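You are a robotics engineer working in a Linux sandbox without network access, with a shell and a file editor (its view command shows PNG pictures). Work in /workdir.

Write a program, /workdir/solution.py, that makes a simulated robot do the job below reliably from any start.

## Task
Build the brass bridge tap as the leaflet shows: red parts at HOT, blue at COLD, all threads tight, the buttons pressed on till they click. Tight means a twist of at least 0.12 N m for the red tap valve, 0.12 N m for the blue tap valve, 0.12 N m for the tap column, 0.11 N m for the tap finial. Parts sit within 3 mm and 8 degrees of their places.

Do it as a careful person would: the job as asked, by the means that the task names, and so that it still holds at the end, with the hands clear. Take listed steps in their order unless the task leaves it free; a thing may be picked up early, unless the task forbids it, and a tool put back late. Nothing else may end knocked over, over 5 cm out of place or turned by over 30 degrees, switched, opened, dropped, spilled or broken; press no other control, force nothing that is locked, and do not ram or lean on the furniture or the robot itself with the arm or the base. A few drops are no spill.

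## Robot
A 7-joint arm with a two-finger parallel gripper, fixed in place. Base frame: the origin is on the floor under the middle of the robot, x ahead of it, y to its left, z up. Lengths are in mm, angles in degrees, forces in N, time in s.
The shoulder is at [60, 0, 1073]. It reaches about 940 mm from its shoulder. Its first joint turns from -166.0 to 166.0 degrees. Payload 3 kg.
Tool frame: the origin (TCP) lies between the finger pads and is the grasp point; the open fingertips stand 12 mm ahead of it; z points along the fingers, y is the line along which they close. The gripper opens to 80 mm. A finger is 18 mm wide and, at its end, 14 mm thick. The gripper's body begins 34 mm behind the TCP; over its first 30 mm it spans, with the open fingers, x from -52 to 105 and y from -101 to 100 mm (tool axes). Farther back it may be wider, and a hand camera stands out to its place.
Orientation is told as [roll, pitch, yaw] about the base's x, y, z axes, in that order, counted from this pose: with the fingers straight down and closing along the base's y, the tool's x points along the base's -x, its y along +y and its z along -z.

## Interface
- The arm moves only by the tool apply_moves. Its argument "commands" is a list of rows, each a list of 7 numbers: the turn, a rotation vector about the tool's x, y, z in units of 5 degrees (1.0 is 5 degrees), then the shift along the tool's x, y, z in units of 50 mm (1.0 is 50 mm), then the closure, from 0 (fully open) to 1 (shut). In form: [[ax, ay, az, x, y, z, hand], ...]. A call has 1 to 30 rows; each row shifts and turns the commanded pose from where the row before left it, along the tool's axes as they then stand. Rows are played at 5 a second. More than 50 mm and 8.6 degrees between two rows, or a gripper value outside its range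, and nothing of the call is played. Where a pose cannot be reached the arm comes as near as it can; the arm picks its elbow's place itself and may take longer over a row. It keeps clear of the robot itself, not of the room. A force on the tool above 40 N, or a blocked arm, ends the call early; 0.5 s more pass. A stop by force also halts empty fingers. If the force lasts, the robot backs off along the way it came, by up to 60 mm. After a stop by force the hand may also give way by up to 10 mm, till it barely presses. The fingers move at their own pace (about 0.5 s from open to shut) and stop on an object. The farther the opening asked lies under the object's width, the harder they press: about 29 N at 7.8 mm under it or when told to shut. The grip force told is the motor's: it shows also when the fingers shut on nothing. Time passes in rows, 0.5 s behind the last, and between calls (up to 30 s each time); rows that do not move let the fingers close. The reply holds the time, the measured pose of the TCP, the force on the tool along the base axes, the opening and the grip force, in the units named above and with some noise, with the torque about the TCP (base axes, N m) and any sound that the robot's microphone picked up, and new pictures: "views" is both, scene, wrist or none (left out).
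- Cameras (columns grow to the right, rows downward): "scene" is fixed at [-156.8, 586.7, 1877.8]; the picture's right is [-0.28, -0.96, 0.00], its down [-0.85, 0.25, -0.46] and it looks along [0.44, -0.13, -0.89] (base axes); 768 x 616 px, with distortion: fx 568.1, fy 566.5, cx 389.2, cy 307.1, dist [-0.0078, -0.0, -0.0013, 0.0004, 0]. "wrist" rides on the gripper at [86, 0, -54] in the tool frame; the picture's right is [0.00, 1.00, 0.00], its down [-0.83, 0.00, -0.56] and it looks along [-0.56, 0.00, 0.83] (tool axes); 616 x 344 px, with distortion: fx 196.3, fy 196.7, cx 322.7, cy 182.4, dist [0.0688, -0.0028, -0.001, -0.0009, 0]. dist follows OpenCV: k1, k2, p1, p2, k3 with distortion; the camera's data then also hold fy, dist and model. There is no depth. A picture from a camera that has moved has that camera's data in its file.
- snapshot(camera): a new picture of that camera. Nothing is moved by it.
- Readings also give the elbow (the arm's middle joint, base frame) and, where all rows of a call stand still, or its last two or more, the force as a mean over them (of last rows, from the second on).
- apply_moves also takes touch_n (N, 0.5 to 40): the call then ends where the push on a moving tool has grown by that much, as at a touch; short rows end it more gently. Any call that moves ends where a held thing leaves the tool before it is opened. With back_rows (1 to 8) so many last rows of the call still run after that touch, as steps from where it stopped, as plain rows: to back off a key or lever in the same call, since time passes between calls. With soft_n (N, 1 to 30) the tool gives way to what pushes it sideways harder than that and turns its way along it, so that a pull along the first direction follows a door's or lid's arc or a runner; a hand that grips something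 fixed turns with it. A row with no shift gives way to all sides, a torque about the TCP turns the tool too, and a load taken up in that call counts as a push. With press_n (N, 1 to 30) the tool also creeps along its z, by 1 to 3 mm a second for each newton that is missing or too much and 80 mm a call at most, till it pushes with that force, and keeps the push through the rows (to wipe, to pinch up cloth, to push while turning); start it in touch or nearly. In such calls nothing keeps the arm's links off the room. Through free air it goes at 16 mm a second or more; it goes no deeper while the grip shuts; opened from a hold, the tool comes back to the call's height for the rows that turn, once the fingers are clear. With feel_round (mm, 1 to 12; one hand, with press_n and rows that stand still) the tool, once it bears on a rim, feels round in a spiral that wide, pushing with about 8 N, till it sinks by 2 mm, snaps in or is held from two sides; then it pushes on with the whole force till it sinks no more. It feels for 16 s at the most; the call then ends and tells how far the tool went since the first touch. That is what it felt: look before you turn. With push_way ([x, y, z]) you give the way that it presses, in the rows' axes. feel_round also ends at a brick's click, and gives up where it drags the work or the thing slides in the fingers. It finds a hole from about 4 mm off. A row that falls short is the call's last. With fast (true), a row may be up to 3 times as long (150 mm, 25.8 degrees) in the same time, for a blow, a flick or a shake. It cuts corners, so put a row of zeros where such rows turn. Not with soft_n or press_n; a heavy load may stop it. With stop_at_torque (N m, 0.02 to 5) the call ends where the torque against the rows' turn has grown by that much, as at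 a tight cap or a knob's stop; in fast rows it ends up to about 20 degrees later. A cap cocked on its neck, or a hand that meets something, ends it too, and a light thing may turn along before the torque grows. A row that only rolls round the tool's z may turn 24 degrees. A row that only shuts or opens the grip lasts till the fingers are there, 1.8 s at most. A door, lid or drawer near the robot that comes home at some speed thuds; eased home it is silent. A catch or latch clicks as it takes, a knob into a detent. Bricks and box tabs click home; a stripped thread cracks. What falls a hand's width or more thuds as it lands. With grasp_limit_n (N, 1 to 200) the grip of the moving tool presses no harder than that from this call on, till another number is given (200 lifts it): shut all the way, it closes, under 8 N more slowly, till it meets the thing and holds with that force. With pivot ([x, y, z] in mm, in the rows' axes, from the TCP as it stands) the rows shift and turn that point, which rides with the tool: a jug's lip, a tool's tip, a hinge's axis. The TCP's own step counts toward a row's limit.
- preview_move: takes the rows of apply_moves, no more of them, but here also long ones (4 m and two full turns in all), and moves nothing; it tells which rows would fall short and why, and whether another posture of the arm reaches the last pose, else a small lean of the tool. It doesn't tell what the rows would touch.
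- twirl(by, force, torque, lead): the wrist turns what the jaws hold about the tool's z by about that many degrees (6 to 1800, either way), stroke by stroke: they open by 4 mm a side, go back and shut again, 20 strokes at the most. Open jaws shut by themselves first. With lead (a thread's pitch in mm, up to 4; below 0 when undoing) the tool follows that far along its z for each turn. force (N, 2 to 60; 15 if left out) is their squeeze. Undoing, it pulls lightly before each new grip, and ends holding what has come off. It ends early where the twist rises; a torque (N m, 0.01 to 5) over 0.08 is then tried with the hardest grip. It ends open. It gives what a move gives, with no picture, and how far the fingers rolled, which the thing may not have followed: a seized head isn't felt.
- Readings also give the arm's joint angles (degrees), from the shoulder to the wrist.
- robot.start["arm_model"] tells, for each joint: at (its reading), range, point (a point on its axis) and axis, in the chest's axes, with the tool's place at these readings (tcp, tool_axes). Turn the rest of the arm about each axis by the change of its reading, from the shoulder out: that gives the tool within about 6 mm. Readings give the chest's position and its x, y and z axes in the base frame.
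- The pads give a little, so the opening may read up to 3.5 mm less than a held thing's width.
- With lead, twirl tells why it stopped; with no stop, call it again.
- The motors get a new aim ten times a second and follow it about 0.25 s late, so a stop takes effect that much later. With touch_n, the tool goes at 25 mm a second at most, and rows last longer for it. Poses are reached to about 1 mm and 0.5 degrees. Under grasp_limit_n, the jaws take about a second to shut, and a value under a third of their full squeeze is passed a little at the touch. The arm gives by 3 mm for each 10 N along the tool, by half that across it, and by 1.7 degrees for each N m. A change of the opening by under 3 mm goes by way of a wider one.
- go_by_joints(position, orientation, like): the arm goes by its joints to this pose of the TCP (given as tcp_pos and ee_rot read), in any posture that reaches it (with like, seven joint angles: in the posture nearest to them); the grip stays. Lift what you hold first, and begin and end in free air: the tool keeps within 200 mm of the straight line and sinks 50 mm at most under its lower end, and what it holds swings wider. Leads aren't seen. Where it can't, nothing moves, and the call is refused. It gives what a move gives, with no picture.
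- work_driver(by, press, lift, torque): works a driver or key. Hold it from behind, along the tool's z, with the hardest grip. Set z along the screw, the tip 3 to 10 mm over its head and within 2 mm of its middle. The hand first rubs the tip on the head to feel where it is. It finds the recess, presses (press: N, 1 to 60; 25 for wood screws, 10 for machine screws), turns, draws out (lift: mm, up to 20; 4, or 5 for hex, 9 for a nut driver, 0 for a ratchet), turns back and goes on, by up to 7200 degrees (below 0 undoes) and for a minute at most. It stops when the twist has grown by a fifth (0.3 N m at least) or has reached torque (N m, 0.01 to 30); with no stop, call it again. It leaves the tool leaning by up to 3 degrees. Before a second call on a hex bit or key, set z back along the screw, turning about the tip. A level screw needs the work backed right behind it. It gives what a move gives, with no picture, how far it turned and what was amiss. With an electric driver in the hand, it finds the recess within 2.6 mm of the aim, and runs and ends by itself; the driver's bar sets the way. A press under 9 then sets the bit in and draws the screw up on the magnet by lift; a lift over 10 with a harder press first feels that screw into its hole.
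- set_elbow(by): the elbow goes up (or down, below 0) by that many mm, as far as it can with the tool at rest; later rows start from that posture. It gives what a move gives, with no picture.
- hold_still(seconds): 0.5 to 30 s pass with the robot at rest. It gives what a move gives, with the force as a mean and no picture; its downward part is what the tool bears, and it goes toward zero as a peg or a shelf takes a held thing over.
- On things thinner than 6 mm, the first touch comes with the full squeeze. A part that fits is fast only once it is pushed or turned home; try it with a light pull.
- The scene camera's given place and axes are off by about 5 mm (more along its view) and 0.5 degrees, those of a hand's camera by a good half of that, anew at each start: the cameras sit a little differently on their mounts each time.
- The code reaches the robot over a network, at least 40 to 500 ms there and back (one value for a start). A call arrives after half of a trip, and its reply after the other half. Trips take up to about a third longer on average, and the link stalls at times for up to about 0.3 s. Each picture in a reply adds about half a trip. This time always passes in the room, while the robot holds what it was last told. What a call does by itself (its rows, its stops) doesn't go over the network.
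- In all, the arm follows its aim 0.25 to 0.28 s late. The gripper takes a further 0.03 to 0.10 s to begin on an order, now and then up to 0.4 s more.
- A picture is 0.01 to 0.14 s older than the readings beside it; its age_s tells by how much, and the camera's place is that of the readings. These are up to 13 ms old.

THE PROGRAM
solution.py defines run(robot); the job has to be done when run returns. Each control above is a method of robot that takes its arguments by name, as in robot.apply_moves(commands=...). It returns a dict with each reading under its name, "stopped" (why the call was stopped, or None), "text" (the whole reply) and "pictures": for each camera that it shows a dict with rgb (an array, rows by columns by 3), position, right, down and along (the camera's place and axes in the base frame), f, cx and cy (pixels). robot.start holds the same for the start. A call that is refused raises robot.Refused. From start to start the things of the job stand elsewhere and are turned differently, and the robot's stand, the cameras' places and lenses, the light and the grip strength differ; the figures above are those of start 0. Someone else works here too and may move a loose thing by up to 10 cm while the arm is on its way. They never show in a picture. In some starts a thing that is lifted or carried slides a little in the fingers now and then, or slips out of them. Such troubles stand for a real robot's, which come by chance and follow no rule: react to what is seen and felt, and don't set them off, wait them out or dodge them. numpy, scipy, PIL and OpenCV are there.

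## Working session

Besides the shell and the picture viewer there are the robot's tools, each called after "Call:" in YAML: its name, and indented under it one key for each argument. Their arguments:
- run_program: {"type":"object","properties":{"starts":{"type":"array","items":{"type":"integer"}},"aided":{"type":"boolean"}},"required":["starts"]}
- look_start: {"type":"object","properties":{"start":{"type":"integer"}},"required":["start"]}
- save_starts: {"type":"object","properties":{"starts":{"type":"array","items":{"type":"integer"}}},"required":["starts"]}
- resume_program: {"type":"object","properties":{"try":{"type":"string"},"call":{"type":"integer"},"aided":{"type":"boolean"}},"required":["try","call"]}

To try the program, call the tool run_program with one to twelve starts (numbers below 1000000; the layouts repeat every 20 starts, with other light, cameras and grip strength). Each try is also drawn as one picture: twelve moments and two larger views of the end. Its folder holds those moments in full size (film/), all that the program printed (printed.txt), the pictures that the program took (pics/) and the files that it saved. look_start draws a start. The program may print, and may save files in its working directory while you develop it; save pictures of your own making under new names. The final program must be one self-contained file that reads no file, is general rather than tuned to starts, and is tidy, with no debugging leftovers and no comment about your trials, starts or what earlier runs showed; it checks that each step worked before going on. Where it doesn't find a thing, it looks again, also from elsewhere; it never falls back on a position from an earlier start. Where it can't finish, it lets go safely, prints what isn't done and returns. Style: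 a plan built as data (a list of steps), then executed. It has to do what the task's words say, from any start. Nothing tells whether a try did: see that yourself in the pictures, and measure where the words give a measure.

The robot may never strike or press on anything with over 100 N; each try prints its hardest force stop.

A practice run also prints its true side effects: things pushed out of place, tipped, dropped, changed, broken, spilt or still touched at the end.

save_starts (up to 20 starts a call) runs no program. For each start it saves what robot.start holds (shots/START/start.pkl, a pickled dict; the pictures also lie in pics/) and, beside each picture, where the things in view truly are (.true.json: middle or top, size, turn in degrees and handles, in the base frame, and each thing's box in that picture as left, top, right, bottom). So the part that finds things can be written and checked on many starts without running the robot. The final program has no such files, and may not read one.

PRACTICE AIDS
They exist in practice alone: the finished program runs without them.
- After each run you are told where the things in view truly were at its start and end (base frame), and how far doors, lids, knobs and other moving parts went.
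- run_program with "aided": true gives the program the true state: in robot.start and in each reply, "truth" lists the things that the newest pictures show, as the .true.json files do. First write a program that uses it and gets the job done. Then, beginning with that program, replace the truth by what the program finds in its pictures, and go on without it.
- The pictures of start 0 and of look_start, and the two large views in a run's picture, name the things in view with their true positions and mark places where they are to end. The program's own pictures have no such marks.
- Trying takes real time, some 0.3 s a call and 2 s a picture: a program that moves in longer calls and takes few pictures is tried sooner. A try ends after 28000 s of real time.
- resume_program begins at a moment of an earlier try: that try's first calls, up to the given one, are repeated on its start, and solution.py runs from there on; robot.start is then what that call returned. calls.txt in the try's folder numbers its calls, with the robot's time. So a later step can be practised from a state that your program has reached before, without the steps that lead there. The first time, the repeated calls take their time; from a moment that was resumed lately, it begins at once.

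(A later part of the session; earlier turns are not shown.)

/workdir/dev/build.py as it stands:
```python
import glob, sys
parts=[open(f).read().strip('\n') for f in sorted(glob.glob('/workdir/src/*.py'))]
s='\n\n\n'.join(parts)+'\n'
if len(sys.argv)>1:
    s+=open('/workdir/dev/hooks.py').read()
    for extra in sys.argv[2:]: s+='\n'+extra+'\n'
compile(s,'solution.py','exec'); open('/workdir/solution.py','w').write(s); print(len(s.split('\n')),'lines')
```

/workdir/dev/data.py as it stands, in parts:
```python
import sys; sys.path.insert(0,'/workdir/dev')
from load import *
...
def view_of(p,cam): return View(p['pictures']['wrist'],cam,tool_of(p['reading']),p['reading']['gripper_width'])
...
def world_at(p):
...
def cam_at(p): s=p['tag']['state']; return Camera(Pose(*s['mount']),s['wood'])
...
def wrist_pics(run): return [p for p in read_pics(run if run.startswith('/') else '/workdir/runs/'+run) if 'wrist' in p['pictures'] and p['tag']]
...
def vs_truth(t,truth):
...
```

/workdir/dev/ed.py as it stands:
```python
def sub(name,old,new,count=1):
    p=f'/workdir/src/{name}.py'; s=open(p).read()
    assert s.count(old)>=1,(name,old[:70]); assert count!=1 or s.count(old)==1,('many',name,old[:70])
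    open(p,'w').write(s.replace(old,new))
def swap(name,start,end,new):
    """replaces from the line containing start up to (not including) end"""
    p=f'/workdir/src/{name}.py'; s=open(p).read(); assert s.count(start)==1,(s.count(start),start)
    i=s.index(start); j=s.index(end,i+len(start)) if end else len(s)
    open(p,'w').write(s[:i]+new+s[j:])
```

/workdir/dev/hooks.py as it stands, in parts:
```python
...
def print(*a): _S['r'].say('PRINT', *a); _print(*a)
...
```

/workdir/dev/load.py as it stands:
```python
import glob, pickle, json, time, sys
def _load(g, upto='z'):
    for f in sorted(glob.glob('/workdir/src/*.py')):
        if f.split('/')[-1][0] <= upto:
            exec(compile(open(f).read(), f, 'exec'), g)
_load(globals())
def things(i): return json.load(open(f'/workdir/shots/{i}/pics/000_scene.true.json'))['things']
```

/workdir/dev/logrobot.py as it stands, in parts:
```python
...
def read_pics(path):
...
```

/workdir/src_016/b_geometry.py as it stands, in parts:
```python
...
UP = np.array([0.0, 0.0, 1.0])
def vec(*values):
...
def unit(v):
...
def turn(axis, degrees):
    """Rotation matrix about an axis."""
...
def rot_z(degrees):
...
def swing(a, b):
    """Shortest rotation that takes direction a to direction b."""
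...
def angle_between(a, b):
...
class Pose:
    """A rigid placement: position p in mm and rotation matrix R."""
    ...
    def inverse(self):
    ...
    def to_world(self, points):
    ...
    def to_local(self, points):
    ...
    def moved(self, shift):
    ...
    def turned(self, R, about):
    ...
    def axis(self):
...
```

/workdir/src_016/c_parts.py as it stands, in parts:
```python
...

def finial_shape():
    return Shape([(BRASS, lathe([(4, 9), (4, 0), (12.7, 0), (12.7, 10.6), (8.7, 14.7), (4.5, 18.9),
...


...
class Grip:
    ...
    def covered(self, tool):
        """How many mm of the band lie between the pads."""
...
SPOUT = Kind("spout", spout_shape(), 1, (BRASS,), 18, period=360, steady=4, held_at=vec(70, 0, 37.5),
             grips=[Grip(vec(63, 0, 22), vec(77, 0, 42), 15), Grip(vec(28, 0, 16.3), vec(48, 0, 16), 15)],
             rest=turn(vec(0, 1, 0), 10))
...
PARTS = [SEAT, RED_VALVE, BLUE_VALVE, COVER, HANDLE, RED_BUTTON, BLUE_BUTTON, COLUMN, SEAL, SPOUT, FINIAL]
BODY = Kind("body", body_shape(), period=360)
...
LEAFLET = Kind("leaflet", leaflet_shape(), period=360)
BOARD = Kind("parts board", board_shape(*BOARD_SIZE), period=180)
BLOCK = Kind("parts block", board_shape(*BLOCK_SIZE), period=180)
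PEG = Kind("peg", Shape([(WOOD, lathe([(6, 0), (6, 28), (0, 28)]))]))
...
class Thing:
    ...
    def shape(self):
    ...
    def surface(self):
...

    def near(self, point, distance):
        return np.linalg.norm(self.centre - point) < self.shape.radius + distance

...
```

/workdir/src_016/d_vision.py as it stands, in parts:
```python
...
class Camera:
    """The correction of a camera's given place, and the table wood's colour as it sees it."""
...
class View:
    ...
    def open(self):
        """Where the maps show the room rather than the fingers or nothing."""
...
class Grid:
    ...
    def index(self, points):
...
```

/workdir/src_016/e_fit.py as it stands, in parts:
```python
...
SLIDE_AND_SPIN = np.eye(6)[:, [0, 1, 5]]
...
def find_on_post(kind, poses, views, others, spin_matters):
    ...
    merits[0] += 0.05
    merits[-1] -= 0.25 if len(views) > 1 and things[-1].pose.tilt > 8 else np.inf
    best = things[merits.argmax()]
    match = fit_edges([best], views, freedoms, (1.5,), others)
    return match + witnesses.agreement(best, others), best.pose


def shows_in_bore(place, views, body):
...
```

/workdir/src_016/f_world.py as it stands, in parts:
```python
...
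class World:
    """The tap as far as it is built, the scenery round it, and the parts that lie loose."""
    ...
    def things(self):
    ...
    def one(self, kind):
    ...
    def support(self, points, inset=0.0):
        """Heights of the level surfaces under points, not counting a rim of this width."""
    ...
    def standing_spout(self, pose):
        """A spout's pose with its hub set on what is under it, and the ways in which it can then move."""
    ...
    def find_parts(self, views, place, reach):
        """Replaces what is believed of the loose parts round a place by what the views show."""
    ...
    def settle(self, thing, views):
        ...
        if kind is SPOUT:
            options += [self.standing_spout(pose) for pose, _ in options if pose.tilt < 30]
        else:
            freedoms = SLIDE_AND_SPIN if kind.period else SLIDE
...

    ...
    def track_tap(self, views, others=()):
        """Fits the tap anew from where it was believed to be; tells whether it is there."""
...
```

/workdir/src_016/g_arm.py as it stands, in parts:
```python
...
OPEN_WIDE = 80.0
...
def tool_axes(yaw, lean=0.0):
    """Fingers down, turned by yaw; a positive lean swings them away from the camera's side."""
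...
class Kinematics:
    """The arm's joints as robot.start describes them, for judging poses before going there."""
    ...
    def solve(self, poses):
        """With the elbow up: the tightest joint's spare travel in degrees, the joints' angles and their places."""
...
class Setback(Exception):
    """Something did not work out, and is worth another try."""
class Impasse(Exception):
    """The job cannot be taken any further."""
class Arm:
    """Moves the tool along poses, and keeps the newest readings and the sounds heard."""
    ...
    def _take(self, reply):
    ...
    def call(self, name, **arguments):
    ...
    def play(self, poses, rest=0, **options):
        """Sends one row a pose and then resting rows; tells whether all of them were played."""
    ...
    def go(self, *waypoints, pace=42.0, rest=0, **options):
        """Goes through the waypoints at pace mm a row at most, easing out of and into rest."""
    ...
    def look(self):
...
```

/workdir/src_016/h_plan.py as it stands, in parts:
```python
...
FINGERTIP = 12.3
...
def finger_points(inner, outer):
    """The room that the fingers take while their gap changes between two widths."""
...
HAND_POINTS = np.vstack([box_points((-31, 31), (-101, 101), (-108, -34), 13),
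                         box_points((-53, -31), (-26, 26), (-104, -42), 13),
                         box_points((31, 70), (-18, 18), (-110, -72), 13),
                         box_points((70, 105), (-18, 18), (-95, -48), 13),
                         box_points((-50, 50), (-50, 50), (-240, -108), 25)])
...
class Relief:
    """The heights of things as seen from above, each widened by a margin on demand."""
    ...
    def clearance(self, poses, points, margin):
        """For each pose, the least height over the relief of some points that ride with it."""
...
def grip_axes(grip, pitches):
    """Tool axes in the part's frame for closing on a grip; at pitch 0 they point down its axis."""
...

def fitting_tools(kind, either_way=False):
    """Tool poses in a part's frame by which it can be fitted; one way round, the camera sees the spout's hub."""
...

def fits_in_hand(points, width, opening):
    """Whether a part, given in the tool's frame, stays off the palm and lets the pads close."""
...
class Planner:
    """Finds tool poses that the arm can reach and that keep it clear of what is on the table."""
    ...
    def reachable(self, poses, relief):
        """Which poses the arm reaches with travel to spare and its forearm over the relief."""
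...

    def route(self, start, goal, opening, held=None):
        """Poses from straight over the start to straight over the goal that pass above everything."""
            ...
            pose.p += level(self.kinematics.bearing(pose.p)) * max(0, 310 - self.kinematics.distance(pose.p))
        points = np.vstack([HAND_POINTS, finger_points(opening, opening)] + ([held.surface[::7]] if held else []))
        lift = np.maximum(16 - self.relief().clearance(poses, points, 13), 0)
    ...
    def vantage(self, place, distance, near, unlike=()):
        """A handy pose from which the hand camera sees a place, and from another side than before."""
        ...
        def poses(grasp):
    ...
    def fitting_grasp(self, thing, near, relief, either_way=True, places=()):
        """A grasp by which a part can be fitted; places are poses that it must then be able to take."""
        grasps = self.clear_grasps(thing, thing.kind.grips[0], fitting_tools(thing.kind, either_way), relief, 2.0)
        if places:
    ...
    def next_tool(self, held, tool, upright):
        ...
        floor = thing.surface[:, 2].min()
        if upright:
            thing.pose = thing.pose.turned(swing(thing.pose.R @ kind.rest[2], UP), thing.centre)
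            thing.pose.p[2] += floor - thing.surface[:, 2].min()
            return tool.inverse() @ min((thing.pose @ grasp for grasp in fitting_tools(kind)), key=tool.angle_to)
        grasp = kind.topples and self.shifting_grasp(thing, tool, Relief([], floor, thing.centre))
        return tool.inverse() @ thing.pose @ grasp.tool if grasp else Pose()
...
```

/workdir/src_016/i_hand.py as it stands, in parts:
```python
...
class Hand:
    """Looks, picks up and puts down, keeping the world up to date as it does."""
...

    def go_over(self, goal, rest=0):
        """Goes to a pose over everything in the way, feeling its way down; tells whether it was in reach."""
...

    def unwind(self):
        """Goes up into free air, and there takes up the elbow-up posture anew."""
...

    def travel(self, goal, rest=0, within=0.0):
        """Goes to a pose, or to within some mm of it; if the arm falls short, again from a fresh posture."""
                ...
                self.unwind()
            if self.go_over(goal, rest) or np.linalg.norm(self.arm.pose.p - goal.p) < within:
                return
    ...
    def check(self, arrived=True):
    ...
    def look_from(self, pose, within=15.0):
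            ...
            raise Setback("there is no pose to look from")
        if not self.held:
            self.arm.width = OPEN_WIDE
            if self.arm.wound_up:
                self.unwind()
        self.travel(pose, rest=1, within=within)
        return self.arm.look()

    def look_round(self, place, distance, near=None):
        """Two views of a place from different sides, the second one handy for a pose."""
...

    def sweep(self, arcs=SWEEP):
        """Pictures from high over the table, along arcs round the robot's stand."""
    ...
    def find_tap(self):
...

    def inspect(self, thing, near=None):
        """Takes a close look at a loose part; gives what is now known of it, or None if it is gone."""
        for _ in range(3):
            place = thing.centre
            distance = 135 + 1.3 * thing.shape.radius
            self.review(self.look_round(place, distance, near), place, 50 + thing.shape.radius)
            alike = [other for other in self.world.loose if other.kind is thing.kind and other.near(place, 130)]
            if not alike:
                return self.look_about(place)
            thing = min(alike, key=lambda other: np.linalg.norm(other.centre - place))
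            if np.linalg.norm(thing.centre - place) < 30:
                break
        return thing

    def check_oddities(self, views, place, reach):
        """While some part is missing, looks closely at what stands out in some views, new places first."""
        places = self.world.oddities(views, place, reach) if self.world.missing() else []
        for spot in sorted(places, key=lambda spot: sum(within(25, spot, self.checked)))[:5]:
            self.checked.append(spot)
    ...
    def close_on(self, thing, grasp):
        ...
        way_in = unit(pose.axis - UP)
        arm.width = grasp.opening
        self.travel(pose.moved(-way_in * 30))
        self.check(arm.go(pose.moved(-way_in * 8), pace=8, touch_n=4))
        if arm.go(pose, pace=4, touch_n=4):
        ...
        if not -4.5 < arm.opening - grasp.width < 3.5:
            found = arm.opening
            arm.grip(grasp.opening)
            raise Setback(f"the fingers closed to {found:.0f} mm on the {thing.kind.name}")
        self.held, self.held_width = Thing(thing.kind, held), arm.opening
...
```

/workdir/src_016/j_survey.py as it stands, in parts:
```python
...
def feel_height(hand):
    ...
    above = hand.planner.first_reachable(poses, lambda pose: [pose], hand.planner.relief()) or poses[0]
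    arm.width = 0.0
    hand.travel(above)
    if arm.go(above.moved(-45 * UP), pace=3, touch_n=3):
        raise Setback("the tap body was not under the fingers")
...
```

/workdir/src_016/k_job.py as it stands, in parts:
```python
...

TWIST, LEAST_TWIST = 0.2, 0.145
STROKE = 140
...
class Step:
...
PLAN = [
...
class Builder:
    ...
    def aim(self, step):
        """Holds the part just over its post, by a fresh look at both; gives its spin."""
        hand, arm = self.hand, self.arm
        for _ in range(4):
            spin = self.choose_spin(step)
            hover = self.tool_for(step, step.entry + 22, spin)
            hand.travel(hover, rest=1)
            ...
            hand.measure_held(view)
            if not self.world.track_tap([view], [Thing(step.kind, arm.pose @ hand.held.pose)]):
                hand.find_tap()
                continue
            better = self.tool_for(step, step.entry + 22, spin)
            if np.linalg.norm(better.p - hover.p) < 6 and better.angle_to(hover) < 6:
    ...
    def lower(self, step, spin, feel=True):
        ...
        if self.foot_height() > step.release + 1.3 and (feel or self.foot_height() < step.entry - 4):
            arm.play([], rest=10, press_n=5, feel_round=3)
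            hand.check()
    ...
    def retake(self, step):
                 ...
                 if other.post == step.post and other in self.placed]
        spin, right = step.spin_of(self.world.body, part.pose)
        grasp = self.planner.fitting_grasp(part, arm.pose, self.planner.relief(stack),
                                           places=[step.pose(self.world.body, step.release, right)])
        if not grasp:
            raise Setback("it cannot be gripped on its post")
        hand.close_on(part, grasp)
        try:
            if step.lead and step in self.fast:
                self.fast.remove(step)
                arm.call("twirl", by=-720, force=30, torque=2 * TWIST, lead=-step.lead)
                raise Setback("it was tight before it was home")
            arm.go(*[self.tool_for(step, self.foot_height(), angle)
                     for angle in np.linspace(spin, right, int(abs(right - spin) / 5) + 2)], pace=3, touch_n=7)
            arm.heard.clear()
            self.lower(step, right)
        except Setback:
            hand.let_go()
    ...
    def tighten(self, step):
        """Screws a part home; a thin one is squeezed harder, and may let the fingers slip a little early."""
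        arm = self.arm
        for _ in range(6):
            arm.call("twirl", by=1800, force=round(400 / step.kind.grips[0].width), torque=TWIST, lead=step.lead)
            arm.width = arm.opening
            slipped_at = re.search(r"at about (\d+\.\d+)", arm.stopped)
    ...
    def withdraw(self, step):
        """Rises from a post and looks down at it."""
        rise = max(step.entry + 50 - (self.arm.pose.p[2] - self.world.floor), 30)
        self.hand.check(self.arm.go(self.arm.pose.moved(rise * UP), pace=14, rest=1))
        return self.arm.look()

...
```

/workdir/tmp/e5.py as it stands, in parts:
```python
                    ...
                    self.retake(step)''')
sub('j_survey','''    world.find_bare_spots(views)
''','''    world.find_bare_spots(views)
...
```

```bash
cd /workdir && cat > tmp/e17.py <<'E'
import sys; sys.path.insert(0,'/workdir/dev')
from ed import sub, swap
# --- width only after the rise
swap('i_hand','    def go_over(self, goal, rest=0):','    def unwind(self):','''    def go_over(self, goal, rest=0, width=None):
        """Goes to a pose over everything in the way, feeling its way down; tells whether it was in reach.

        The fingers go to a new width only once they are up.
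        """
        arm = self.arm
        width = arm.width if width is None else width
        route = self.planner.route(arm.pose, goal, sorted((arm.opening, width)), self.held)
        rises, sinks = route[0].p[2] > arm.pose.p[2] + 10, route[-1].p[2] > goal.p[2] + 12
        arrived = not rises or arm.go(route[0], pace=25)
        if arrived:
            arm.width = width
            arrived = (arm.go(*route[1:-1], route[-1] if sinks else goal, rest=0 if sinks else rest)
                       and (not sinks or arm.go(goal, pace=10, rest=rest, touch_n=6)))
        self.check(not arm.stopped)
        return arrived

''')
sub('i_hand','def travel(self, goal, rest=0, within=0.0):','def travel(self, goal, rest=0, width=None, within=0.0):')
sub('i_hand','if self.go_over(goal, rest) or','if self.go_over(goal, rest, width) or')
sub('i_hand','''        if not self.held:
            self.arm.width = OPEN_WIDE
            if self.arm.wound_up:
                self.unwind()
        self.travel(pose, rest=1, within=within)
''','''        if self.arm.wound_up and not self.held:
            self.unwind()
        self.travel(pose, rest=1, width=None if self.held else OPEN_WIDE, within=within)
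''')
sub('i_hand','''        arm.width = grasp.opening
        self.travel(pose.moved(-way_in * 30))
''','''        self.travel(pose.moved(-way_in * 30), width=grasp.opening)
''')
sub('j_survey','''    arm.width = 0.0
    hand.travel(above)
''','''    hand.travel(above, width=0.0)
''')
sub('h_plan','def route(self, start, goal, opening, held=None):','def route(self, start, goal, openings, held=None):')
sub('h_plan','finger_points(opening, opening)] + (','finger_points(*openings)] + (')
# --- failed grasp, second look
sub('i_hand','''            found = arm.opening
            arm.grip(grasp.opening)
''','''            found, self.lost_at = arm.opening, thing.centre
            arm.grip(grasp.opening)
''')
swap('i_hand','    def look_round(self','    def sweep(self','''    def look_round(self, place, distance, near=None, before=()):
        """Two views of a place from sides that no view before had, the second one handy for a pose."""
        tools = [view.tool for view in before]
        first = self.planner.vantage(place, distance, near or self.arm.pose, tools)
        second = first and self.planner.vantage(place, distance, first, [*tools, first])
        if near and second:
            first, second = second, first
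        return [self.look_from(first), self.look_from(second)]

''')
swap('i_hand','    def inspect(self','    def check_oddities','''    def inspect(self, thing, near=None):
        """Takes a close look at a loose part, and another if it is unclear; gives the part, or None if it is gone."""
        views = []
        for _ in range(3):
            place = thing.centre
            views += self.look_round(place, 135 + 1.3 * thing.shape.radius, near, views)
            self.review(views, place, 50 + thing.shape.radius)
            alike = [other for other in self.world.loose if other.kind is thing.kind and other.near(place, 130)]
            if not alike:
                return self.look_about(place)
            thing = min(alike, key=lambda other: np.linalg.norm(other.centre - place))
            if np.linalg.norm(thing.centre - place) > 30:
                views = []
            elif thing.clarity > 0.26 or len(views) > 2:
                break
        return thing

''')
# --- gauge
sub('e_fit','''    merits[-1] -= 0.25 if len(views) > 1 and things[-1].pose.tilt > 8 else np.inf
    best = things[merits.argmax()]
''','''    merits[-1] -= 0.25 if len(views) > 1 and things[-1].pose.tilt > 8 else np.inf
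    merits[[thing.pose.p[2] < poses[0].p[2] - 4 for thing in things]] = -np.inf
    if np.isinf(merits.max()):
        return 0.0, None
    best = things[merits.argmax()]
''')
# --- twist
sub('k_job','TWIST, LEAST_TWIST = 0.2, 0.145','TWISTS = (0.2, 0.2, 0.2, 0.17, 0.15, 0.15)\nLEAST_TWIST = 0.145')
sub('k_job','torque=2 * TWIST,','torque=2 * max(TWISTS),')
sub('k_job','''        """Screws a part home; a thin one is squeezed harder, and may let the fingers slip a little early."""
        arm = self.arm
        for _ in range(6):
            arm.call("twirl", by=1800, force=round(400 / step.kind.grips[0].width), torque=TWIST, lead=step.lead)
''','''        """Screws a part home, with all the twist that the pads can give it before they slip."""
        arm = self.arm
        for twist in TWISTS:
            arm.call("twirl", by=1800, force=round(400 / step.kind.grips[0].width), torque=twist, lead=step.lead)
''')
# --- lying spout
sub('c_parts','''def finial_shape():''','''def spout_flank(pose):
    """The spout's own direction that points up once it has fallen onto its lower side."""
    return unit(vec(-0.048, np.copysign(1, pose.R[2, 1]), -0.113))


def finial_shape():''')
sub('c_parts','''    def near(self, point, distance):''','''    def rested(self, top, height):
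        """The same thing with one of its own directions turned up, and its lowest point at a height."""
        pose = self.pose.turned(swing(self.pose.R @ top, UP), self.centre)
        return Thing(self.kind, pose.moved((height - pose.to_world(self.shape.hull)[:, 2].min()) * UP))

    def near(self, point, distance):''')
sub('f_world','''            options += [self.standing_spout(pose) for pose, _ in options if pose.tilt < 30]
''','''            lying = [Thing(kind, pose).rested(spout_flank(pose), self.support(pose.p)) for pose, _ in options
                     if abs(pose.tilt - 96) < 30]
            options += [self.standing_spout(pose) for pose, _ in options if pose.tilt < 30]
            options += [(spout.pose, SLIDE_AND_SPIN) for spout in lying]
''')
swap('h_plan','def fitting_tools(kind','def fits_in_hand','''def fitting_tools(thing, either_way=False):
    """Tool poses in a part's frame by which it can be fitted.

    One way round, the camera sees the hub of a standing spout. A spout that lies flat is gripped aslant.
    """
    kind, grip, flank = thing.kind, thing.kind.grips[0], spout_flank(thing.pose)
    if kind is not SPOUT:
        return [Pose(kind.held_at, R) for R in grip_axes(grip, [0])]
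    if angle_between(thing.pose.R[2], flank) > 1:
        return [Pose(kind.held_at, tool_axes(yaw)) for yaw in (0, 180)[:1 + either_way]]
    side, along = np.round(flank), unit(grip.end - grip.start)
    across = np.column_stack([-along, np.cross(side, along), -side])
    return [Pose(grip.middle + 5 * side, across @ turn(vec(0, 1, 0), 40))]


''')
sub('h_plan','fitting_tools(thing.kind, either_way)','fitting_tools(thing, either_way)')
sub('h_plan','''        if upright:
            thing.pose = thing.pose.turned(swing(thing.pose.R @ kind.rest[2], UP), thing.centre)
            thing.pose.p[2] += floor - thing.surface[:, 2].min()
            return tool.inverse() @ min((thing.pose @ grasp for grasp in fitting_tools(kind)), key=tool.angle_to)
''','''        if upright or kind is SPOUT:
            thing = thing.rested(kind.rest[2] if upright else spout_flank(thing.pose), floor)
            return tool.inverse() @ min((thing.pose @ grasp for grasp in fitting_tools(thing)), key=tool.angle_to)
''')
sub('k_job','''        hand, arm = self.hand, self.arm
        for _ in range(4):
            spin = self.choose_spin(step)''','''        hand, arm = self.hand, self.arm
        tap_found = False
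        for _ in range(4):
            spin = self.choose_spin(step)''')
sub('k_job','''            if not self.world.track_tap([view], [Thing(step.kind, arm.pose @ hand.held.pose)]):
                hand.find_tap()
                continue
''','''            if not self.world.track_tap([view], [Thing(step.kind, arm.pose @ hand.held.pose)]) and not tap_found:
                hand.find_tap()
                tap_found = True
                continue
''')
sub('k_job','arm.play([], rest=10, press_n=5, feel_round=3)','arm.play([], rest=10, press_n=5, feel_round=3, push_way=(-arm.pose.R[2]).round(3).tolist())')
sub('k_job','''        rise = max(step.entry + 50 - (self.arm.pose.p[2] - self.world.floor), 30)
        self.hand.check(self.arm.go(self.arm.pose.moved(rise * UP), pace=14, rest=1))
''','''        free = self.arm.pose.moved(-28 * self.arm.pose.axis)
        rise = max(step.entry + 50 - (free.p[2] - self.world.floor), 2)
        self.hand.check(self.arm.go(free, free.moved(rise * UP), pace=14, rest=1))
''')
sub('k_job','''        """Rises from a post and looks down at it."""''','''        """Draws the fingers off a part, rises from its post and takes a look."""''')
swap('k_job','''        spin, right = step.spin_of(self.world.body, part.pose)
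        grasp = self.planner.fitting_grasp(part''','''        hand.close_on(part, grasp)''','''        spin, right = step.spin_of(self.world.body, part.pose)
        relief = self.planner.relief(stack)
        for share in (1, 0.5, 0.25):
            spins = np.linspace(spin, spin + share * (right - spin), int(abs(right - spin) / 5) + 2)
            places = [step.pose(self.world.body, step.release, angle) for angle in spins]
            grasp = self.planner.fitting_grasp(part, arm.pose, relief, places=places)
            if grasp:
                break
        else:
            raise Setback("it cannot be gripped on its post")
''')
sub('k_job','''            arm.go(*[self.tool_for(step, self.foot_height(), angle)
                     for angle in np.linspace(spin, right, int(abs(right - spin) / 5) + 2)], pace=3, touch_n=7)
            arm.heard.clear()
            self.lower(step, right)
''','''            arm.go(*[self.tool_for(step, self.foot_height(), angle) for angle in spins], pace=3, touch_n=7)
            arm.heard.clear()
            self.lower(step, spins[-1])
''')
E
python tmp/e17.py && python dev/build.py dev && cat dev/data.py | head -80 && cat tmp/k5.py
```

```text
2573 lines
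import sys; sys.path.insert(0,'/workdir/dev')
from load import *
from logrobot import read_pics
np.set_printoptions(suppress=True,linewidth=200)
NAMES={'bridge tap body':BODY,'valve seat':SEAT,'valve cover':COVER,'cross handle':HANDLE,'spout seal':SEAL,'swan spout':SPOUT,'red tap valve':RED_VALVE,'blue tap valve':BLUE_VALVE,
 'red tap button':RED_BUTTON,'blue tap button':BLUE_BUTTON,'tap column':COLUMN,'tap finial':FINIAL,'parts block':BLOCK,'parts board':BOARD,'leaflet':LEAFLET}
def tool_of(rd): return Pose(rd['tcp_pos'],Rotation.from_euler('xyz',rd['ee_rot'],degrees=True).as_matrix()@DOWNWARD)
def view_of(p,cam): return View(p['pictures']['wrist'],cam,tool_of(p['reading']),p['reading']['gripper_width'])
def survey_views(n,cam): return [view_of(p,cam) for p in read_pics(f'/workdir/runs/011_start{n}')[:13]]
def grid(ims,n):
    ims=list(ims); ims+=[np.zeros_like(ims[0])]*(-len(ims)%n)
    return np.vstack([np.hstack(ims[k:k+n]) for k in range(0,len(ims),n)])
def paint(view):
    col=np.array([(0,200,255),(0,0,0),(255,255,255),(90,90,90),(0,0,255),(255,80,0),(120,0,120),(0,90,0)],'f4')
    return np.clip(np.tensordot(np.maximum(view.evidence,0)/100,col,(0,0)),0,255).astype('u1')
def outline(view,things,im=None,col=(0,255,0)):
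    im=view.rgb[:,:,::-1].copy() if im is None else im
    z=im.shape[1]/view.rgb.shape[1]
    for t in things:
        X=t.shape.contours(t.pose.to_local(view.eye),600)[0]
        for q in view.project(t.pose.to_world(X)):
            if abs(q).max()<2000: cv2.circle(im,tuple(((q+0.5)*z-0.5).round().astype(int)),0,col,-1)
    return im
def crop(view,things,centre,w=90,size=250,draw=True):
    d=unit(centre-view.eye); ex=unit(np.cross(d,UP+1e-3)); ey=np.cross(d,ex); D=np.linalg.norm(centre-view.eye)
    a,b=np.meshgrid(*[(np.arange(size)-size/2)*w/size]*2)
    im=cv2.remap(view.rgb,view.project(centre+a[...,None]*ex+b[...,None]*ey).astype('f4'),None,cv2.INTER_CUBIC)[:,:,::-1].copy()
    for t in things if draw else []:
        X=t.pose.to_world(t.shape.contours(t.pose.to_local(view.eye),500)[0])-view.eye
        for q in np.stack([X@ex,X@ey],1)/(X@d)[:,None]*D*size/w+size/2: cv2.circle(im,tuple(q.round().astype(int)),0,(0,255,0),-1)
    return im
KN={k.name:k for k in PARTS+[BODY,LEAFLET,BOARD,BLOCK,PEG]}
def ortho(R): return Rotation.from_matrix(R).as_matrix()
def things_of(ts): return [Thing(KN[a],Pose(b,ortho(c))) for a,b,c in ts]
def world_at(p):
    s=p['tag']['state']; W=World(things_of(s['tap'])[0]); W.tap=[W.body]+things_of(s['tap'])[1:]; W.scenery=things_of(s['scenery']); W.loose=things_of(s['loose']); W.usual_match=s['usual']
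    return W
def cam_at(p): s=p['tag']['state']; return Camera(Pose(*s['mount']),s['wood'])
def held_at(p): h=things_of(p['tag']['state']['held']); return h[0] if h else None
def wrist_pics(run): return [p for p in read_pics(run if run.startswith('/') else '/workdir/runs/'+run) if 'wrist' in p['pictures'] and p['tag']]
def label(im,s): cv2.putText(im,str(s),(2,12),0,0.4,(0,255,255),1); return im
def vs_truth(t,truth):
    c=[u for u in truth if NAMES.get(u['name']) is t.kind]
    if not c: return 999,0,None
    u=min(c,key=lambda u:np.linalg.norm(t.centre-u['centre'])); tt=min(u['tilt'],180-u['tilt']) if t.kind.flips else u['tilt']
    return np.linalg.norm((t.centre-u['centre']-vec(.7,0,.3))*(1,1,0.5)),t.pose.tilt-tt,u
import sys; sys.path.insert(0,'/workdir/dev')
from data import *
cal=pickle.load(open('tmp/cal2.pkl','rb'))
def world_of(n):
    if n==49:
        p=[p for p in wrist_pics('013_start49') if p['tag']['step']==0][0]; W=world_at(p); W.bare_spots=pickle.load(open('runs/013_start49/bare.pkl','rb'))
        return W,Kinematics(pickle.load(open('runs/013_start49/start.pkl','rb')))
    T=things_of(pickle.load(open(f'tmp/world{n}.pkl','rb')))
    W=World(T[0]); W.scenery=[t for t in T[1:] if t.kind not in PARTS]; W.loose=[t for t in T if t.kind in PARTS]
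    s=pickle.load(open(f'runs/011_start{n}/start.pkl','rb')); k=Kinematics(s)
    cam=Camera(Pose(*cal[n]['mount'])); vs=survey_views(n,cam); cam.wood=wood_colour(vs)
    for t in W.loose:
        if t.kind in(RED_BUTTON,BLUE_BUTTON,SEAL,SEAT) and 0<t.pose.tilt<43 and not(n in(27,28) and t.kind is SEAL): t.pose=Pose((*t.centre[:2],W.support(t.centre)))
    W.explain(vs,W.things); W.find_bare_spots(vs); return W,k
class FakeArm:
    heard=set()
class FakeHand:
    def __init__(s,W,k): s.world=W; s.planner=Planner(k,W); s.arm=FakeArm(); s.arm.pose=Pose(W.body.pose.at(250),k.facing(W.body.pose.p,45)); s.held=None; s.k=k
    def inspect(s,t,near=None): return t
    def search(s,k): pass
    def pick(s,t,g):
        s.world.loose.remove(t); s.held=Thing(t.kind,g.tool.inverse()); s.w=g.width; s.arm.pose=t.pose@g.tool; s.last=f'{t.kind.name} r={s.k.distance(t.centre):.0f} tilt {t.pose.tilt:.0f} cost {g.cost:.0f} lean {angle_between(s.arm.pose.axis,-UP):.0f} at {g.tool.p.round()}'
    def slide(s,t,g): print('     slide',t.kind.name,g.slide.round()); t.pose=t.pose.moved(g.slide)
    def put_down(s,res,sh=()):
        t0=time.time(); p=s.planner.putting_pose(s.held,s.w,s.arm.pose,res,sh)
        if not p: print('     NO PUT',s.last); s.held=None; raise Impasse('x')
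        t=Thing(s.held.kind,p@s.held.pose); tilt=angle_between(t.pose.R@t.kind.rest[2],UP); tilt=min(tilt,180-tilt) if t.kind.flips else tilt
        print('     shift',s.last,f'-> lean {angle_between(p.axis,-UP):.0f} tilt {tilt:.0f} r={s.k.distance(t.centre):.0f} moved {np.linalg.norm(p.p-s.arm.pose.p):.0f} cpu {time.time()-t0:.1f}')
        if tilt<t.kind.steady and t.kind is not SPOUT: t.pose=Pose((*t.centre[:2],s.world.support(t.centre)),rot_z(t.pose.yaw))
        s.world.loose.append(t); s.held=None; s.arm.pose=p
def dry(W,k,steps=PLAN):
    H=FakeHand(W,k); B=Builder(H,PLAN)
    for s in PLAN[:PLAN.index(steps[0])]: B.placed[s]=None
    for step in steps:
        for a in range(3):
            try:
                t0=time.time(); B.make_room(step); B.fetch(step); spin=B.choose_spin(step); H.held=None; B.note(step,step.pose(W.body,step.home))
                if time.time()-t0>8 or (step.yaw is not None and wrap(spin,step.kind.period)): print('   ',step,'spin',spin,'cpu',round(time.time()-t0))
                break
            except Setback as e: print('   ',step,'SETBACK',e)
            except Impasse as e: print('   ',step,'IMPASSE',e); break
if __name__=='__main__':
  for n in map(int,sys.argv[1:]):
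    print(n); dry(*world_of(n))
```

```bash
cd /workdir && cat > dev/resume.py <<'E'

# ---- practice: carry on from a saved state
from logrobot import read_pics
def resume(folder, n, first, before=None, last=None):
    def go(robot):
        folder_ = '/workdir/runs/' + folder
        st = [p for p in read_pics(folder_) if p['tag'] and p['n'] >= n][0]['tag']['state']
        KN = {k.name: k for k in PARTS + [BODY, LEAFLET, BOARD, BLOCK, PEG]}
        th = lambda ts: [Thing(KN[a], Pose(b, Rotation.from_matrix(c).as_matrix())) for a, b, c in ts]
        now = robot.start; robot.start = pickle.load(open(folder_ + '/start.pkl', 'rb'))
        arm = Arm(robot); arm._take(now); arm.width = st['width']
        arm.camera = Camera(Pose(*st['mount']), st['wood'])
        tap = th(st['tap']); W = World(tap[0]); W.tap = tap; W.scenery = th(st['scenery']); W.loose = th(st['loose']); W.usual_match = st['usual']
        W.bare_spots = pickle.load(open(folder_ + '/bare.pkl', 'rb')); pickle.dump(W.bare_spots, open('bare.pkl', 'wb'))
        hand = Hand(arm, W); b = Builder(hand, PLAN)
        for s in PLAN[:first]:
            home = s.pose(W.body, s.home).p
            b.placed[s] = min((t for t in tap if t.kind is s.kind), key=lambda t: np.linalg.norm(t.pose.p - home))
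            b.begun.add(s); b.fast.add(s); b.done.add(s)
        plain = b.carry_out; skip = set(PLAN[:first])
        def carry(step):
            if step in skip: return skip.discard(step)
            if last is not None and PLAN.index(step) > last: raise Impasse('end of practice')
            plain(step)
        b.carry_out = carry
        try:
            if before: before(b)
            b.build()
        except (Setback, Impasse) as trouble: print('Giving up', trouble)
        finally:
            b.stand_clear(); print([str(s) for s in PLAN if s not in b.done])
    globals()['_plain_run'] = go
E
cat > tmp/k8.py <<'E'
import sys; sys.path.insert(0,'/workdir/tmp')
from k5 import *
P=wrist_pics('016_start41'); k=Kinematics(pickle.load(open('runs/016_start41/start.pkl','rb')))
for a,b in((335,337),(350,352)):
    ps=[p for p in P if p['n'] in(a,b)]; W=world_at(ps[0]); W.bare_spots=pickle.load(open('runs/016_start41/bare.pkl','rb')); cam=cam_at(ps[0])
    sp=W.one(SPOUT); W.find_parts([view_of(p,cam) for p in ps],sp.centre,50+sp.shape.radius); sp=W.one(SPOUT)
    print(vs_truth(sp,ps[1]['truth']),sp.pose.tilt,angle_between(sp.pose.R[2],spout_flank(sp.pose)),sp.clarity)
    H=FakeHand(W,k); B=Builder(H,PLAN)
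    for s in PLAN[:12]: B.placed[s]=None
    B.fetch(PLAN[12]); print(H.last); spin=B.choose_spin(PLAN[12]); T=B.tool_for(PLAN[12],154,spin); print(spin,T.p,T.axis,k.solve([T])[:2],H.planner.relief().clearance([T],HAND_POINTS,5),H.planner.relief().clearance([T],HAND_POINTS,13))
E
OMP_NUM_THREADS=1 python tmp/k8.py
```

```text
(np.float64(0.9043062212244005), np.float64(2.636586349596797), {'name': 'swan spout', 'centre': [342.0, 339.0, 924.0], 'size': [35.0, 173.0, 70.0], 'yaw': -126.0, 'tilt': 93, 'foot_top_z': [903.0, 946.0]}) 95.6365863495968 5.227703498658853 0.3767368782019558Traceback (most recent call last):
  File "/workdir/tmp/k8.py", line 10, in <module>
    B.fetch(PLAN[12]); print(H.last); spin=B.choose_spin(PLAN[12]); T=B.tool_for(PLAN[12],154,spin); print(spin,T.p,T.axis,k.solve([T])[:2],H.planner.relief().clearance([T],HAND_POINTS,5),H.planner.relief().clearance([T],HAND_POINTS,13))
    ~~~~~~~^^^^^^^^^^
  File "/workdir/src/k_job.py", line 145, in fetch
    options = [(thing, self.fitting_grasp(thing)) for thing in self.hand.search(step.kind)]
                                                               ~~~~~~~~~~~~~~~~^^^^^^^^^^^
TypeError: 'NoneType' object is not iterable
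```

```bash
cd /workdir && sed -i 's/    def search(s,k): pass/    def search(s,k): return [t for t in s.world.loose if t.kind is k]/' tmp/k5.py && sed -i "s/        if tilt<t.kind.steady and t.kind is not SPOUT/        if t.kind is SPOUT and tilt>45: t=t.rested(spout_flank(t.pose),s.world.support(t.pose.p))\n&/" tmp/k5.py && OMP_NUM_THREADS=1 python tmp/k8.py
```

```text
(np.float64(0.9043062212244005), np.float64(2.636586349596797), {'name': 'swan spout', 'centre': [342.0, 339.0, 924.0], 'size': [35.0, 173.0, 70.0], 'yaw': -126.0, 'tilt': 93, 'foot_top_z': [903.0, 946.0]}) 95.6365863495968 5.227703498658853 0.3767368782019558
     shift spout r=441 tilt 96 cost 31 lean 5 at [70. -9. 32.] -> lean 0 tilt 91 r=460 moved 78 cpu 0.8
     shift spout r=460 tilt 96 cost 31 lean 3 at [69. -6. 31.] -> lean 8 tilt 91 r=460 moved 3 cpu 1.1
     shift spout r=460 tilt 96 cost 31 lean 3 at [69. -6. 31.] -> lean 8 tilt 91 r=460 moved 3 cpu 1.3
     shift spout r=460 tilt 96 cost 31 lean 3 at [69. -6. 31.] -> lean 8 tilt 91 r=460 moved 3 cpu 0.8
     shift spout r=460 tilt 96 cost 31 lean 3 at [69. -6. 31.] -> lean 8 tilt 91 r=460 moved 3 cpu 1.0
     shift spout r=460 tilt 96 cost 31 lean 3 at [69. -6. 31.] -> lean 8 tilt 91 r=460 moved 3 cpu 1.1Traceback (most recent call last):
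  File "/workdir/tmp/k8.py", line 10, in <module>
    B.fetch(PLAN[12]); print(H.last); spin=B.choose_spin(PLAN[12]); T=B.tool_for(PLAN[12],154,spin); print(spin,T.p,T.axis,k.solve([T])[:2],H.planner.relief().clearance([T],HAND_POINTS,5),H.planner.relief().clearance([T],HAND_POINTS,13))
    ~~~~~~~^^^^^^^^^^
  File "/workdir/src/k_job.py", line 154, in fetch
    raise Setback(f"the {step.kind.name} cannot be got hold of")
load.Setback: the spout cannot be got hold of
```

```bash
cd /workdir && cat > tmp/k9.py <<'E'
import sys; sys.path.insert(0,'/workdir/tmp')
from k5 import *
P=wrist_pics('016_start41'); k=Kinematics(pickle.load(open('runs/016_start41/start.pkl','rb')))
for a,b in((350,352),):
    ps=[p for p in P if p['n'] in(a,b)]; W=world_at(ps[0]); W.bare_spots=pickle.load(open('runs/016_start41/bare.pkl','rb')); cam=cam_at(ps[0])
    sp=W.one(SPOUT); W.find_parts([view_of(p,cam) for p in ps],sp.centre,50+sp.shape.radius); sp=W.one(SPOUT)
    print(vs_truth(sp,ps[1]['truth']),sp.pose.tilt,angle_between(sp.pose.R[2],spout_flank(sp.pose)),sp.clarity)
    pl=Planner(k,W); rel=Relief([],W.floor,W.body.pose.p)
    for yaw in range(0,360,30):
        t=Thing(SPOUT,sp.pose.turned(rot_z(yaw),sp.centre)).rested(spout_flank(sp.pose),W.floor)
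        tool=fitting_tools(t)[0]; T=t.pose@tool; g=SPOUT.grips[0]
        print(yaw,T.p.round(1),T.axis.round(2),rel.clearance([T],HAND_POINTS,7),rel.clearance([T],finger_points(24,29),4.5),g.covered(tool),fits_in_hand(tool.to_local(t.shape.points[::5]),15,29),k.solve([T])[0],pl.reachable([T],rel))
E
OMP_NUM_THREADS=1 python tmp/k9.py
```

```text
(np.float64(0.7893840694180124), np.float64(-0.5602769002065742), {'name': 'swan spout', 'centre': [413.0, 301.0, 929.0], 'size': [35.0, 173.0, 70.0], 'yaw': 177.0, 'tilt': 97, 'foot_top_z': [904.0, 955.0]}) 96.43972309979343 0.0 0.4233443242194632
0 [411.9 299.  922. ] [-0.69  0.24 -0.68] [7.39685059] [1.92053223] 18.30983342360055 False [52.36720911] [ True]
30 [413.  298.7 922. ] [-0.72 -0.14 -0.68] [7.39685059] [1.92053223] 18.30983342360055 False [63.78925155] [ True]
60 [414.2 299.1 922. ] [-0.55 -0.48 -0.68] [7.39685059] [1.92053223] 18.30983342360055 False [68.32006242] [ True]
90 [415.  299.9 922. ] [-0.24 -0.69 -0.68] [7.39685059] [1.92053223] 18.30983342360055 False [63.8234564] [ True]
120 [415.2 301.1 922. ] [ 0.14 -0.72 -0.68] [7.39685059] [1.92053223] 18.30983342360055 False [52.48391761] [ True]
150 [414.9 302.2 922. ] [ 0.48 -0.55 -0.68] [7.39685059] [1.92053223] 18.30983342360055 False [38.63009175] [ True]
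180 [414. 303. 922.] [ 0.69 -0.24 -0.68] [7.39685059] [1.92053223] 18.30983342360055 False [27.01504859] [ True]
210 [412.8 303.3 922. ] [ 0.72  0.14 -0.68] [7.39685059] [1.92053223] 18.30983342360055 False [23.6460029] [ True]
240 [411.7 302.9 922. ] [ 0.55  0.48 -0.68] [7.39685059] [1.92053223] 18.30983342360055 False [-40.7784502] [False]
270 [410.9 302.  922. ] [ 0.24  0.69 -0.68] [7.39685059] [1.92053223] 18.30983342360055 False [-107.18385612] [False]
300 [410.7 300.9 922. ] [-0.14  0.72 -0.68] [7.39685059] [1.92053223] 18.30983342360055 False [26.63107675] [ True]
330 [411.  299.8 922. ] [-0.48  0.55 -0.68] [7.39685059] [1.92053223] 18.30983342360055 False [38.38837355] [ True]
```

```bash
cd /workdir && cat >> tmp/k9.py <<'E'
X=tool.to_local(t.shape.points[::5]); x,y,z=X.T
print(X[(z < -31.5) & (x > -56) & (x < 34) | (z < -45)].round(1)[:5]); print(X[(np.abs(x) < 8) & (z < FINGERTIP) & (np.abs(y) > 9.5) & (np.abs(y) < 44.5)].round(1)[:10])
print(z.min(), X[z.argmin()])
E
OMP_NUM_THREADS=1 python tmp/k9.py | tail -12
```

```text
210 [412.8 303.3 922. ] [ 0.72  0.14 -0.68] [7.39685059] [1.92053223] 18.30983342360055 False [23.6460029] [ True]
240 [411.7 302.9 922. ] [ 0.55  0.48 -0.68] [7.39685059] [1.92053223] 18.30983342360055 False [-40.7784502] [False]
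270 [410.9 302.  922. ] [ 0.24  0.69 -0.68] [7.39685059] [1.92053223] 18.30983342360055 False [-107.18385612] [False]
300 [410.7 300.9 922. ] [-0.14  0.72 -0.68] [7.39685059] [1.92053223] 18.30983342360055 False [26.63107675] [ True]
330 [411.  299.8 922. ] [-0.48  0.55 -0.68] [7.39685059] [1.92053223] 18.30983342360055 False [38.38837355] [ True]
[[-38.3 -13.2 -32.5]
 [-36.4 -16.5 -33.2]
 [-41.7 -15.6 -33.6]
 [-35.1 -20.  -32.6]
 [-39.8 -19.  -35.1]]
[]
-37.513018491650186 [-44.28629942 -33.88467282 -37.51301849]
```

```bash
cd /workdir && cat >> tmp/k9.py <<'E'
print('scan')
fl=spout_flank(t.pose); side=np.round(fl); along=unit(g.end-g.start); across=np.column_stack([-along,np.cross(side,along),-side])
for p in (28,32,36,40):
    for d in (0,3,6):
        tool=Pose(g.middle+5*side+d*along,across@turn(vec(0,1,0),p)); X=tool.to_local(t.shape.points); T=t.pose@tool
        print(p,d,fits_in_hand(X[::5],15,29),X[:,2].min().round(1),X[X[:,0]>-34][:,2].min().round(1),rel.clearance([T],HAND_POINTS,7).round(1),rel.clearance([T],finger_points(24,29),4.5).round(1),angle_between(tool.axis,-UP).round())
E
OMP_NUM_THREADS=1 python tmp/k9.py | tail -12
```

```text
28 0 True -27.9 -22.9 [21.5] [1.7] 67.0
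28 3 True -26.4 -22.5 [21.2] [1.4] 67.0
28 6 True -25.0 -21.4 [20.8] [1.] 67.0
32 0 True -31.2 -26.3 [16.8] [1.7] 64.0
32 3 True -29.7 -25.1 [16.4] [1.4] 64.0
32 6 True -28.1 -23.9 [16.1] [1.] 64.0
36 0 False -34.5 -29.1 [12.1] [1.8] 61.0
36 3 False -32.7 -27.6 [11.7] [1.4] 61.0
36 6 True -31.0 -27.6 [11.4] [1.1] 61.0
40 0 False -37.6 -31.6 [7.4] [1.9] 58.0
40 3 False -35.7 -31.5 [7.] [1.6] 58.0
40 6 False -33.7 -31.6 [6.7] [1.2] 58.0
```

```bash
cd /workdir && sed -i 's/across @ turn(vec(0, 1, 0), 40))\]/across @ turn(vec(0, 1, 0), 32))]/' src/h_plan.py && OMP_NUM_THREADS=1 python tmp/k8.py && python dev/build.py dev "$(cat dev/resume.py)" "resume('016_start41', 335, 12)"
```

```text
(np.float64(0.9043062212244005), np.float64(2.636586349596797), {'name': 'swan spout', 'centre': [342.0, 339.0, 924.0], 'size': [35.0, 173.0, 70.0], 'yaw': -126.0, 'tilt': 93, 'foot_top_z': [903.0, 946.0]}) 95.6365863495968 5.227703498658853 0.3767368782019558
     shift spout r=441 tilt 96 cost 31 lean 5 at [70. -9. 32.] -> lean 0 tilt 91 r=460 moved 78 cpu 0.7
spout r=460 tilt 96 cost 0 lean 39 at [70. -5. 32.]
0 [ 180.9263909   498.22135368 1090.        ] [ 0.81448347 -0.38490338 -0.43412678] (array([21.16807063]), array([[  95.83537019,   11.05187001,    0.        ,  110.96926226,  -51.42309096,   99.4845194 , -187.83192937]])) [24.38208008] [8.32910156]
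(np.float64(0.7893840694180124), np.float64(-0.5602769002065742), {'name': 'swan spout', 'centre': [413.0, 301.0, 929.0], 'size': [35.0, 173.0, 70.0], 'yaw': 177.0, 'tilt': 97, 'foot_top_z': [904.0, 955.0]}) 96.43972309979343 0.0 0.4233443242194632
spout r=464 tilt 96 cost 0 lean 39 at [70. -5. 32.]
0 [ 180.9263909   498.22135368 1090.        ] [ 0.81448347 -0.38490338 -0.43412678] (array([21.16807063]), array([[  95.83537019,   11.05187001,    0.        ,  110.96926226,  -51.42309096,   99.4845194 , -187.83192937]])) [24.38208008] [8.32910156]
2608 lines
```

Call:
resume_program:
  try: "016_start41"
  call: 334
  aided: true

```text
start 41: the program ran to its end; ended at 1251 s after 114 calls; force stops 0; side effects: none; picture: runs/017_start41/film.png
truly, at the start (base frame, mm): bridge tap body middle [233.0, 545.0, 949.0], turned -45.0 degrees; valve seat middle [50.0, 479.0, 910.0], turned -176.0 degrees; valve cover middle [188.0, 441.0, 917.0], turned 126.0 degrees; cross handle middle [390.0, 170.0, 919.0], turned 95.0 degrees; valve seat middle [116.0, 518.0, 910.0], turned 2.0 degrees; valve cover middle [406.0, 504.0, 917.0], turned 180.0 degrees; cross handle middle [547.0, 227.0, 912.0], turned -5.0 degrees; spout seal middle [211.0, 349.0, 908.0], turned -131.0 degrees; swan spout middle [316.0, 327.0, 944.0], turned 42.0 degrees; spout seal middle [351.0, 377.0, 920.0], turned -93.0 degrees; red tap valve middle [72.0, 542.0, 933.0], turned 65.0 degrees; red tap button middle [3.0, 689.0, 930.0], turned 44.0 degrees; blue tap valve middle [106.0, 768.0, 933.0], turned 160.0 degrees; blue tap button middle [-92.0, 764.0, 912.0], turned -60.0 degrees; tap column middle [17.0, 845.0, 968.0], turned -66.0 degrees; tap finial middle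 [97.0, 449.0, 921.0], turned -86.0 degrees
truly, at the end (base frame, mm): bridge tap body middle [233.0, 544.0, 949.0], turned -45.0 degrees; valve cover middle [173.0, 604.0, 1007.0], turned 102.0 degrees; cross handle middle [293.0, 484.0, 1029.0], turned 135.0 degrees; valve cover middle [294.0, 483.0, 1007.0], turned 168.0 degrees; cross handle middle [173.0, 604.0, 1029.0], turned 152.0 degrees; spout seal middle [233.0, 544.0, 1092.0], turned -100.0 degrees; swan spout middle [180.0, 499.0, 1083.0], turned -49.0 degrees; spout seal middle [351.0, 377.0, 920.0], turned -93.0 degrees; red tap button middle [173.0, 604.0, 1045.0], turned -2.0 degrees; blue tap button middle [293.0, 484.0, 1047.0], turned -17.0 degrees; tap column middle [233.0, 544.0, 1050.0], turned -17.0 degrees; tap finial middle [233.0, 544.0, 1122.0], turned 160.0 degrees; leaflet middle [356.0, 777.0, 1037.0], turned -45.0 degrees; parts block middle [24.0, 660.0, 913.0], turned -45.0 degrees
handle at HOT: it cannot be gripped on its post
handle at HOT: it cannot be gripped on its post
handle at HOT: it cannot be gripped on its post
handle at HOT: it cannot be gripped on its post
handle at HOT: it cannot be gripped on its post
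handle at HOT: it cannot be gripped on its post
handle at HOT: it cannot be gripped on its post
handle at HOT: it cannot be gripped on its post
handle at HOT: it cannot be gripped on its post
handle at HOT: it cannot be gripped on its post
Giving up the handle at HOT does not come right
['handle at HOT']
```

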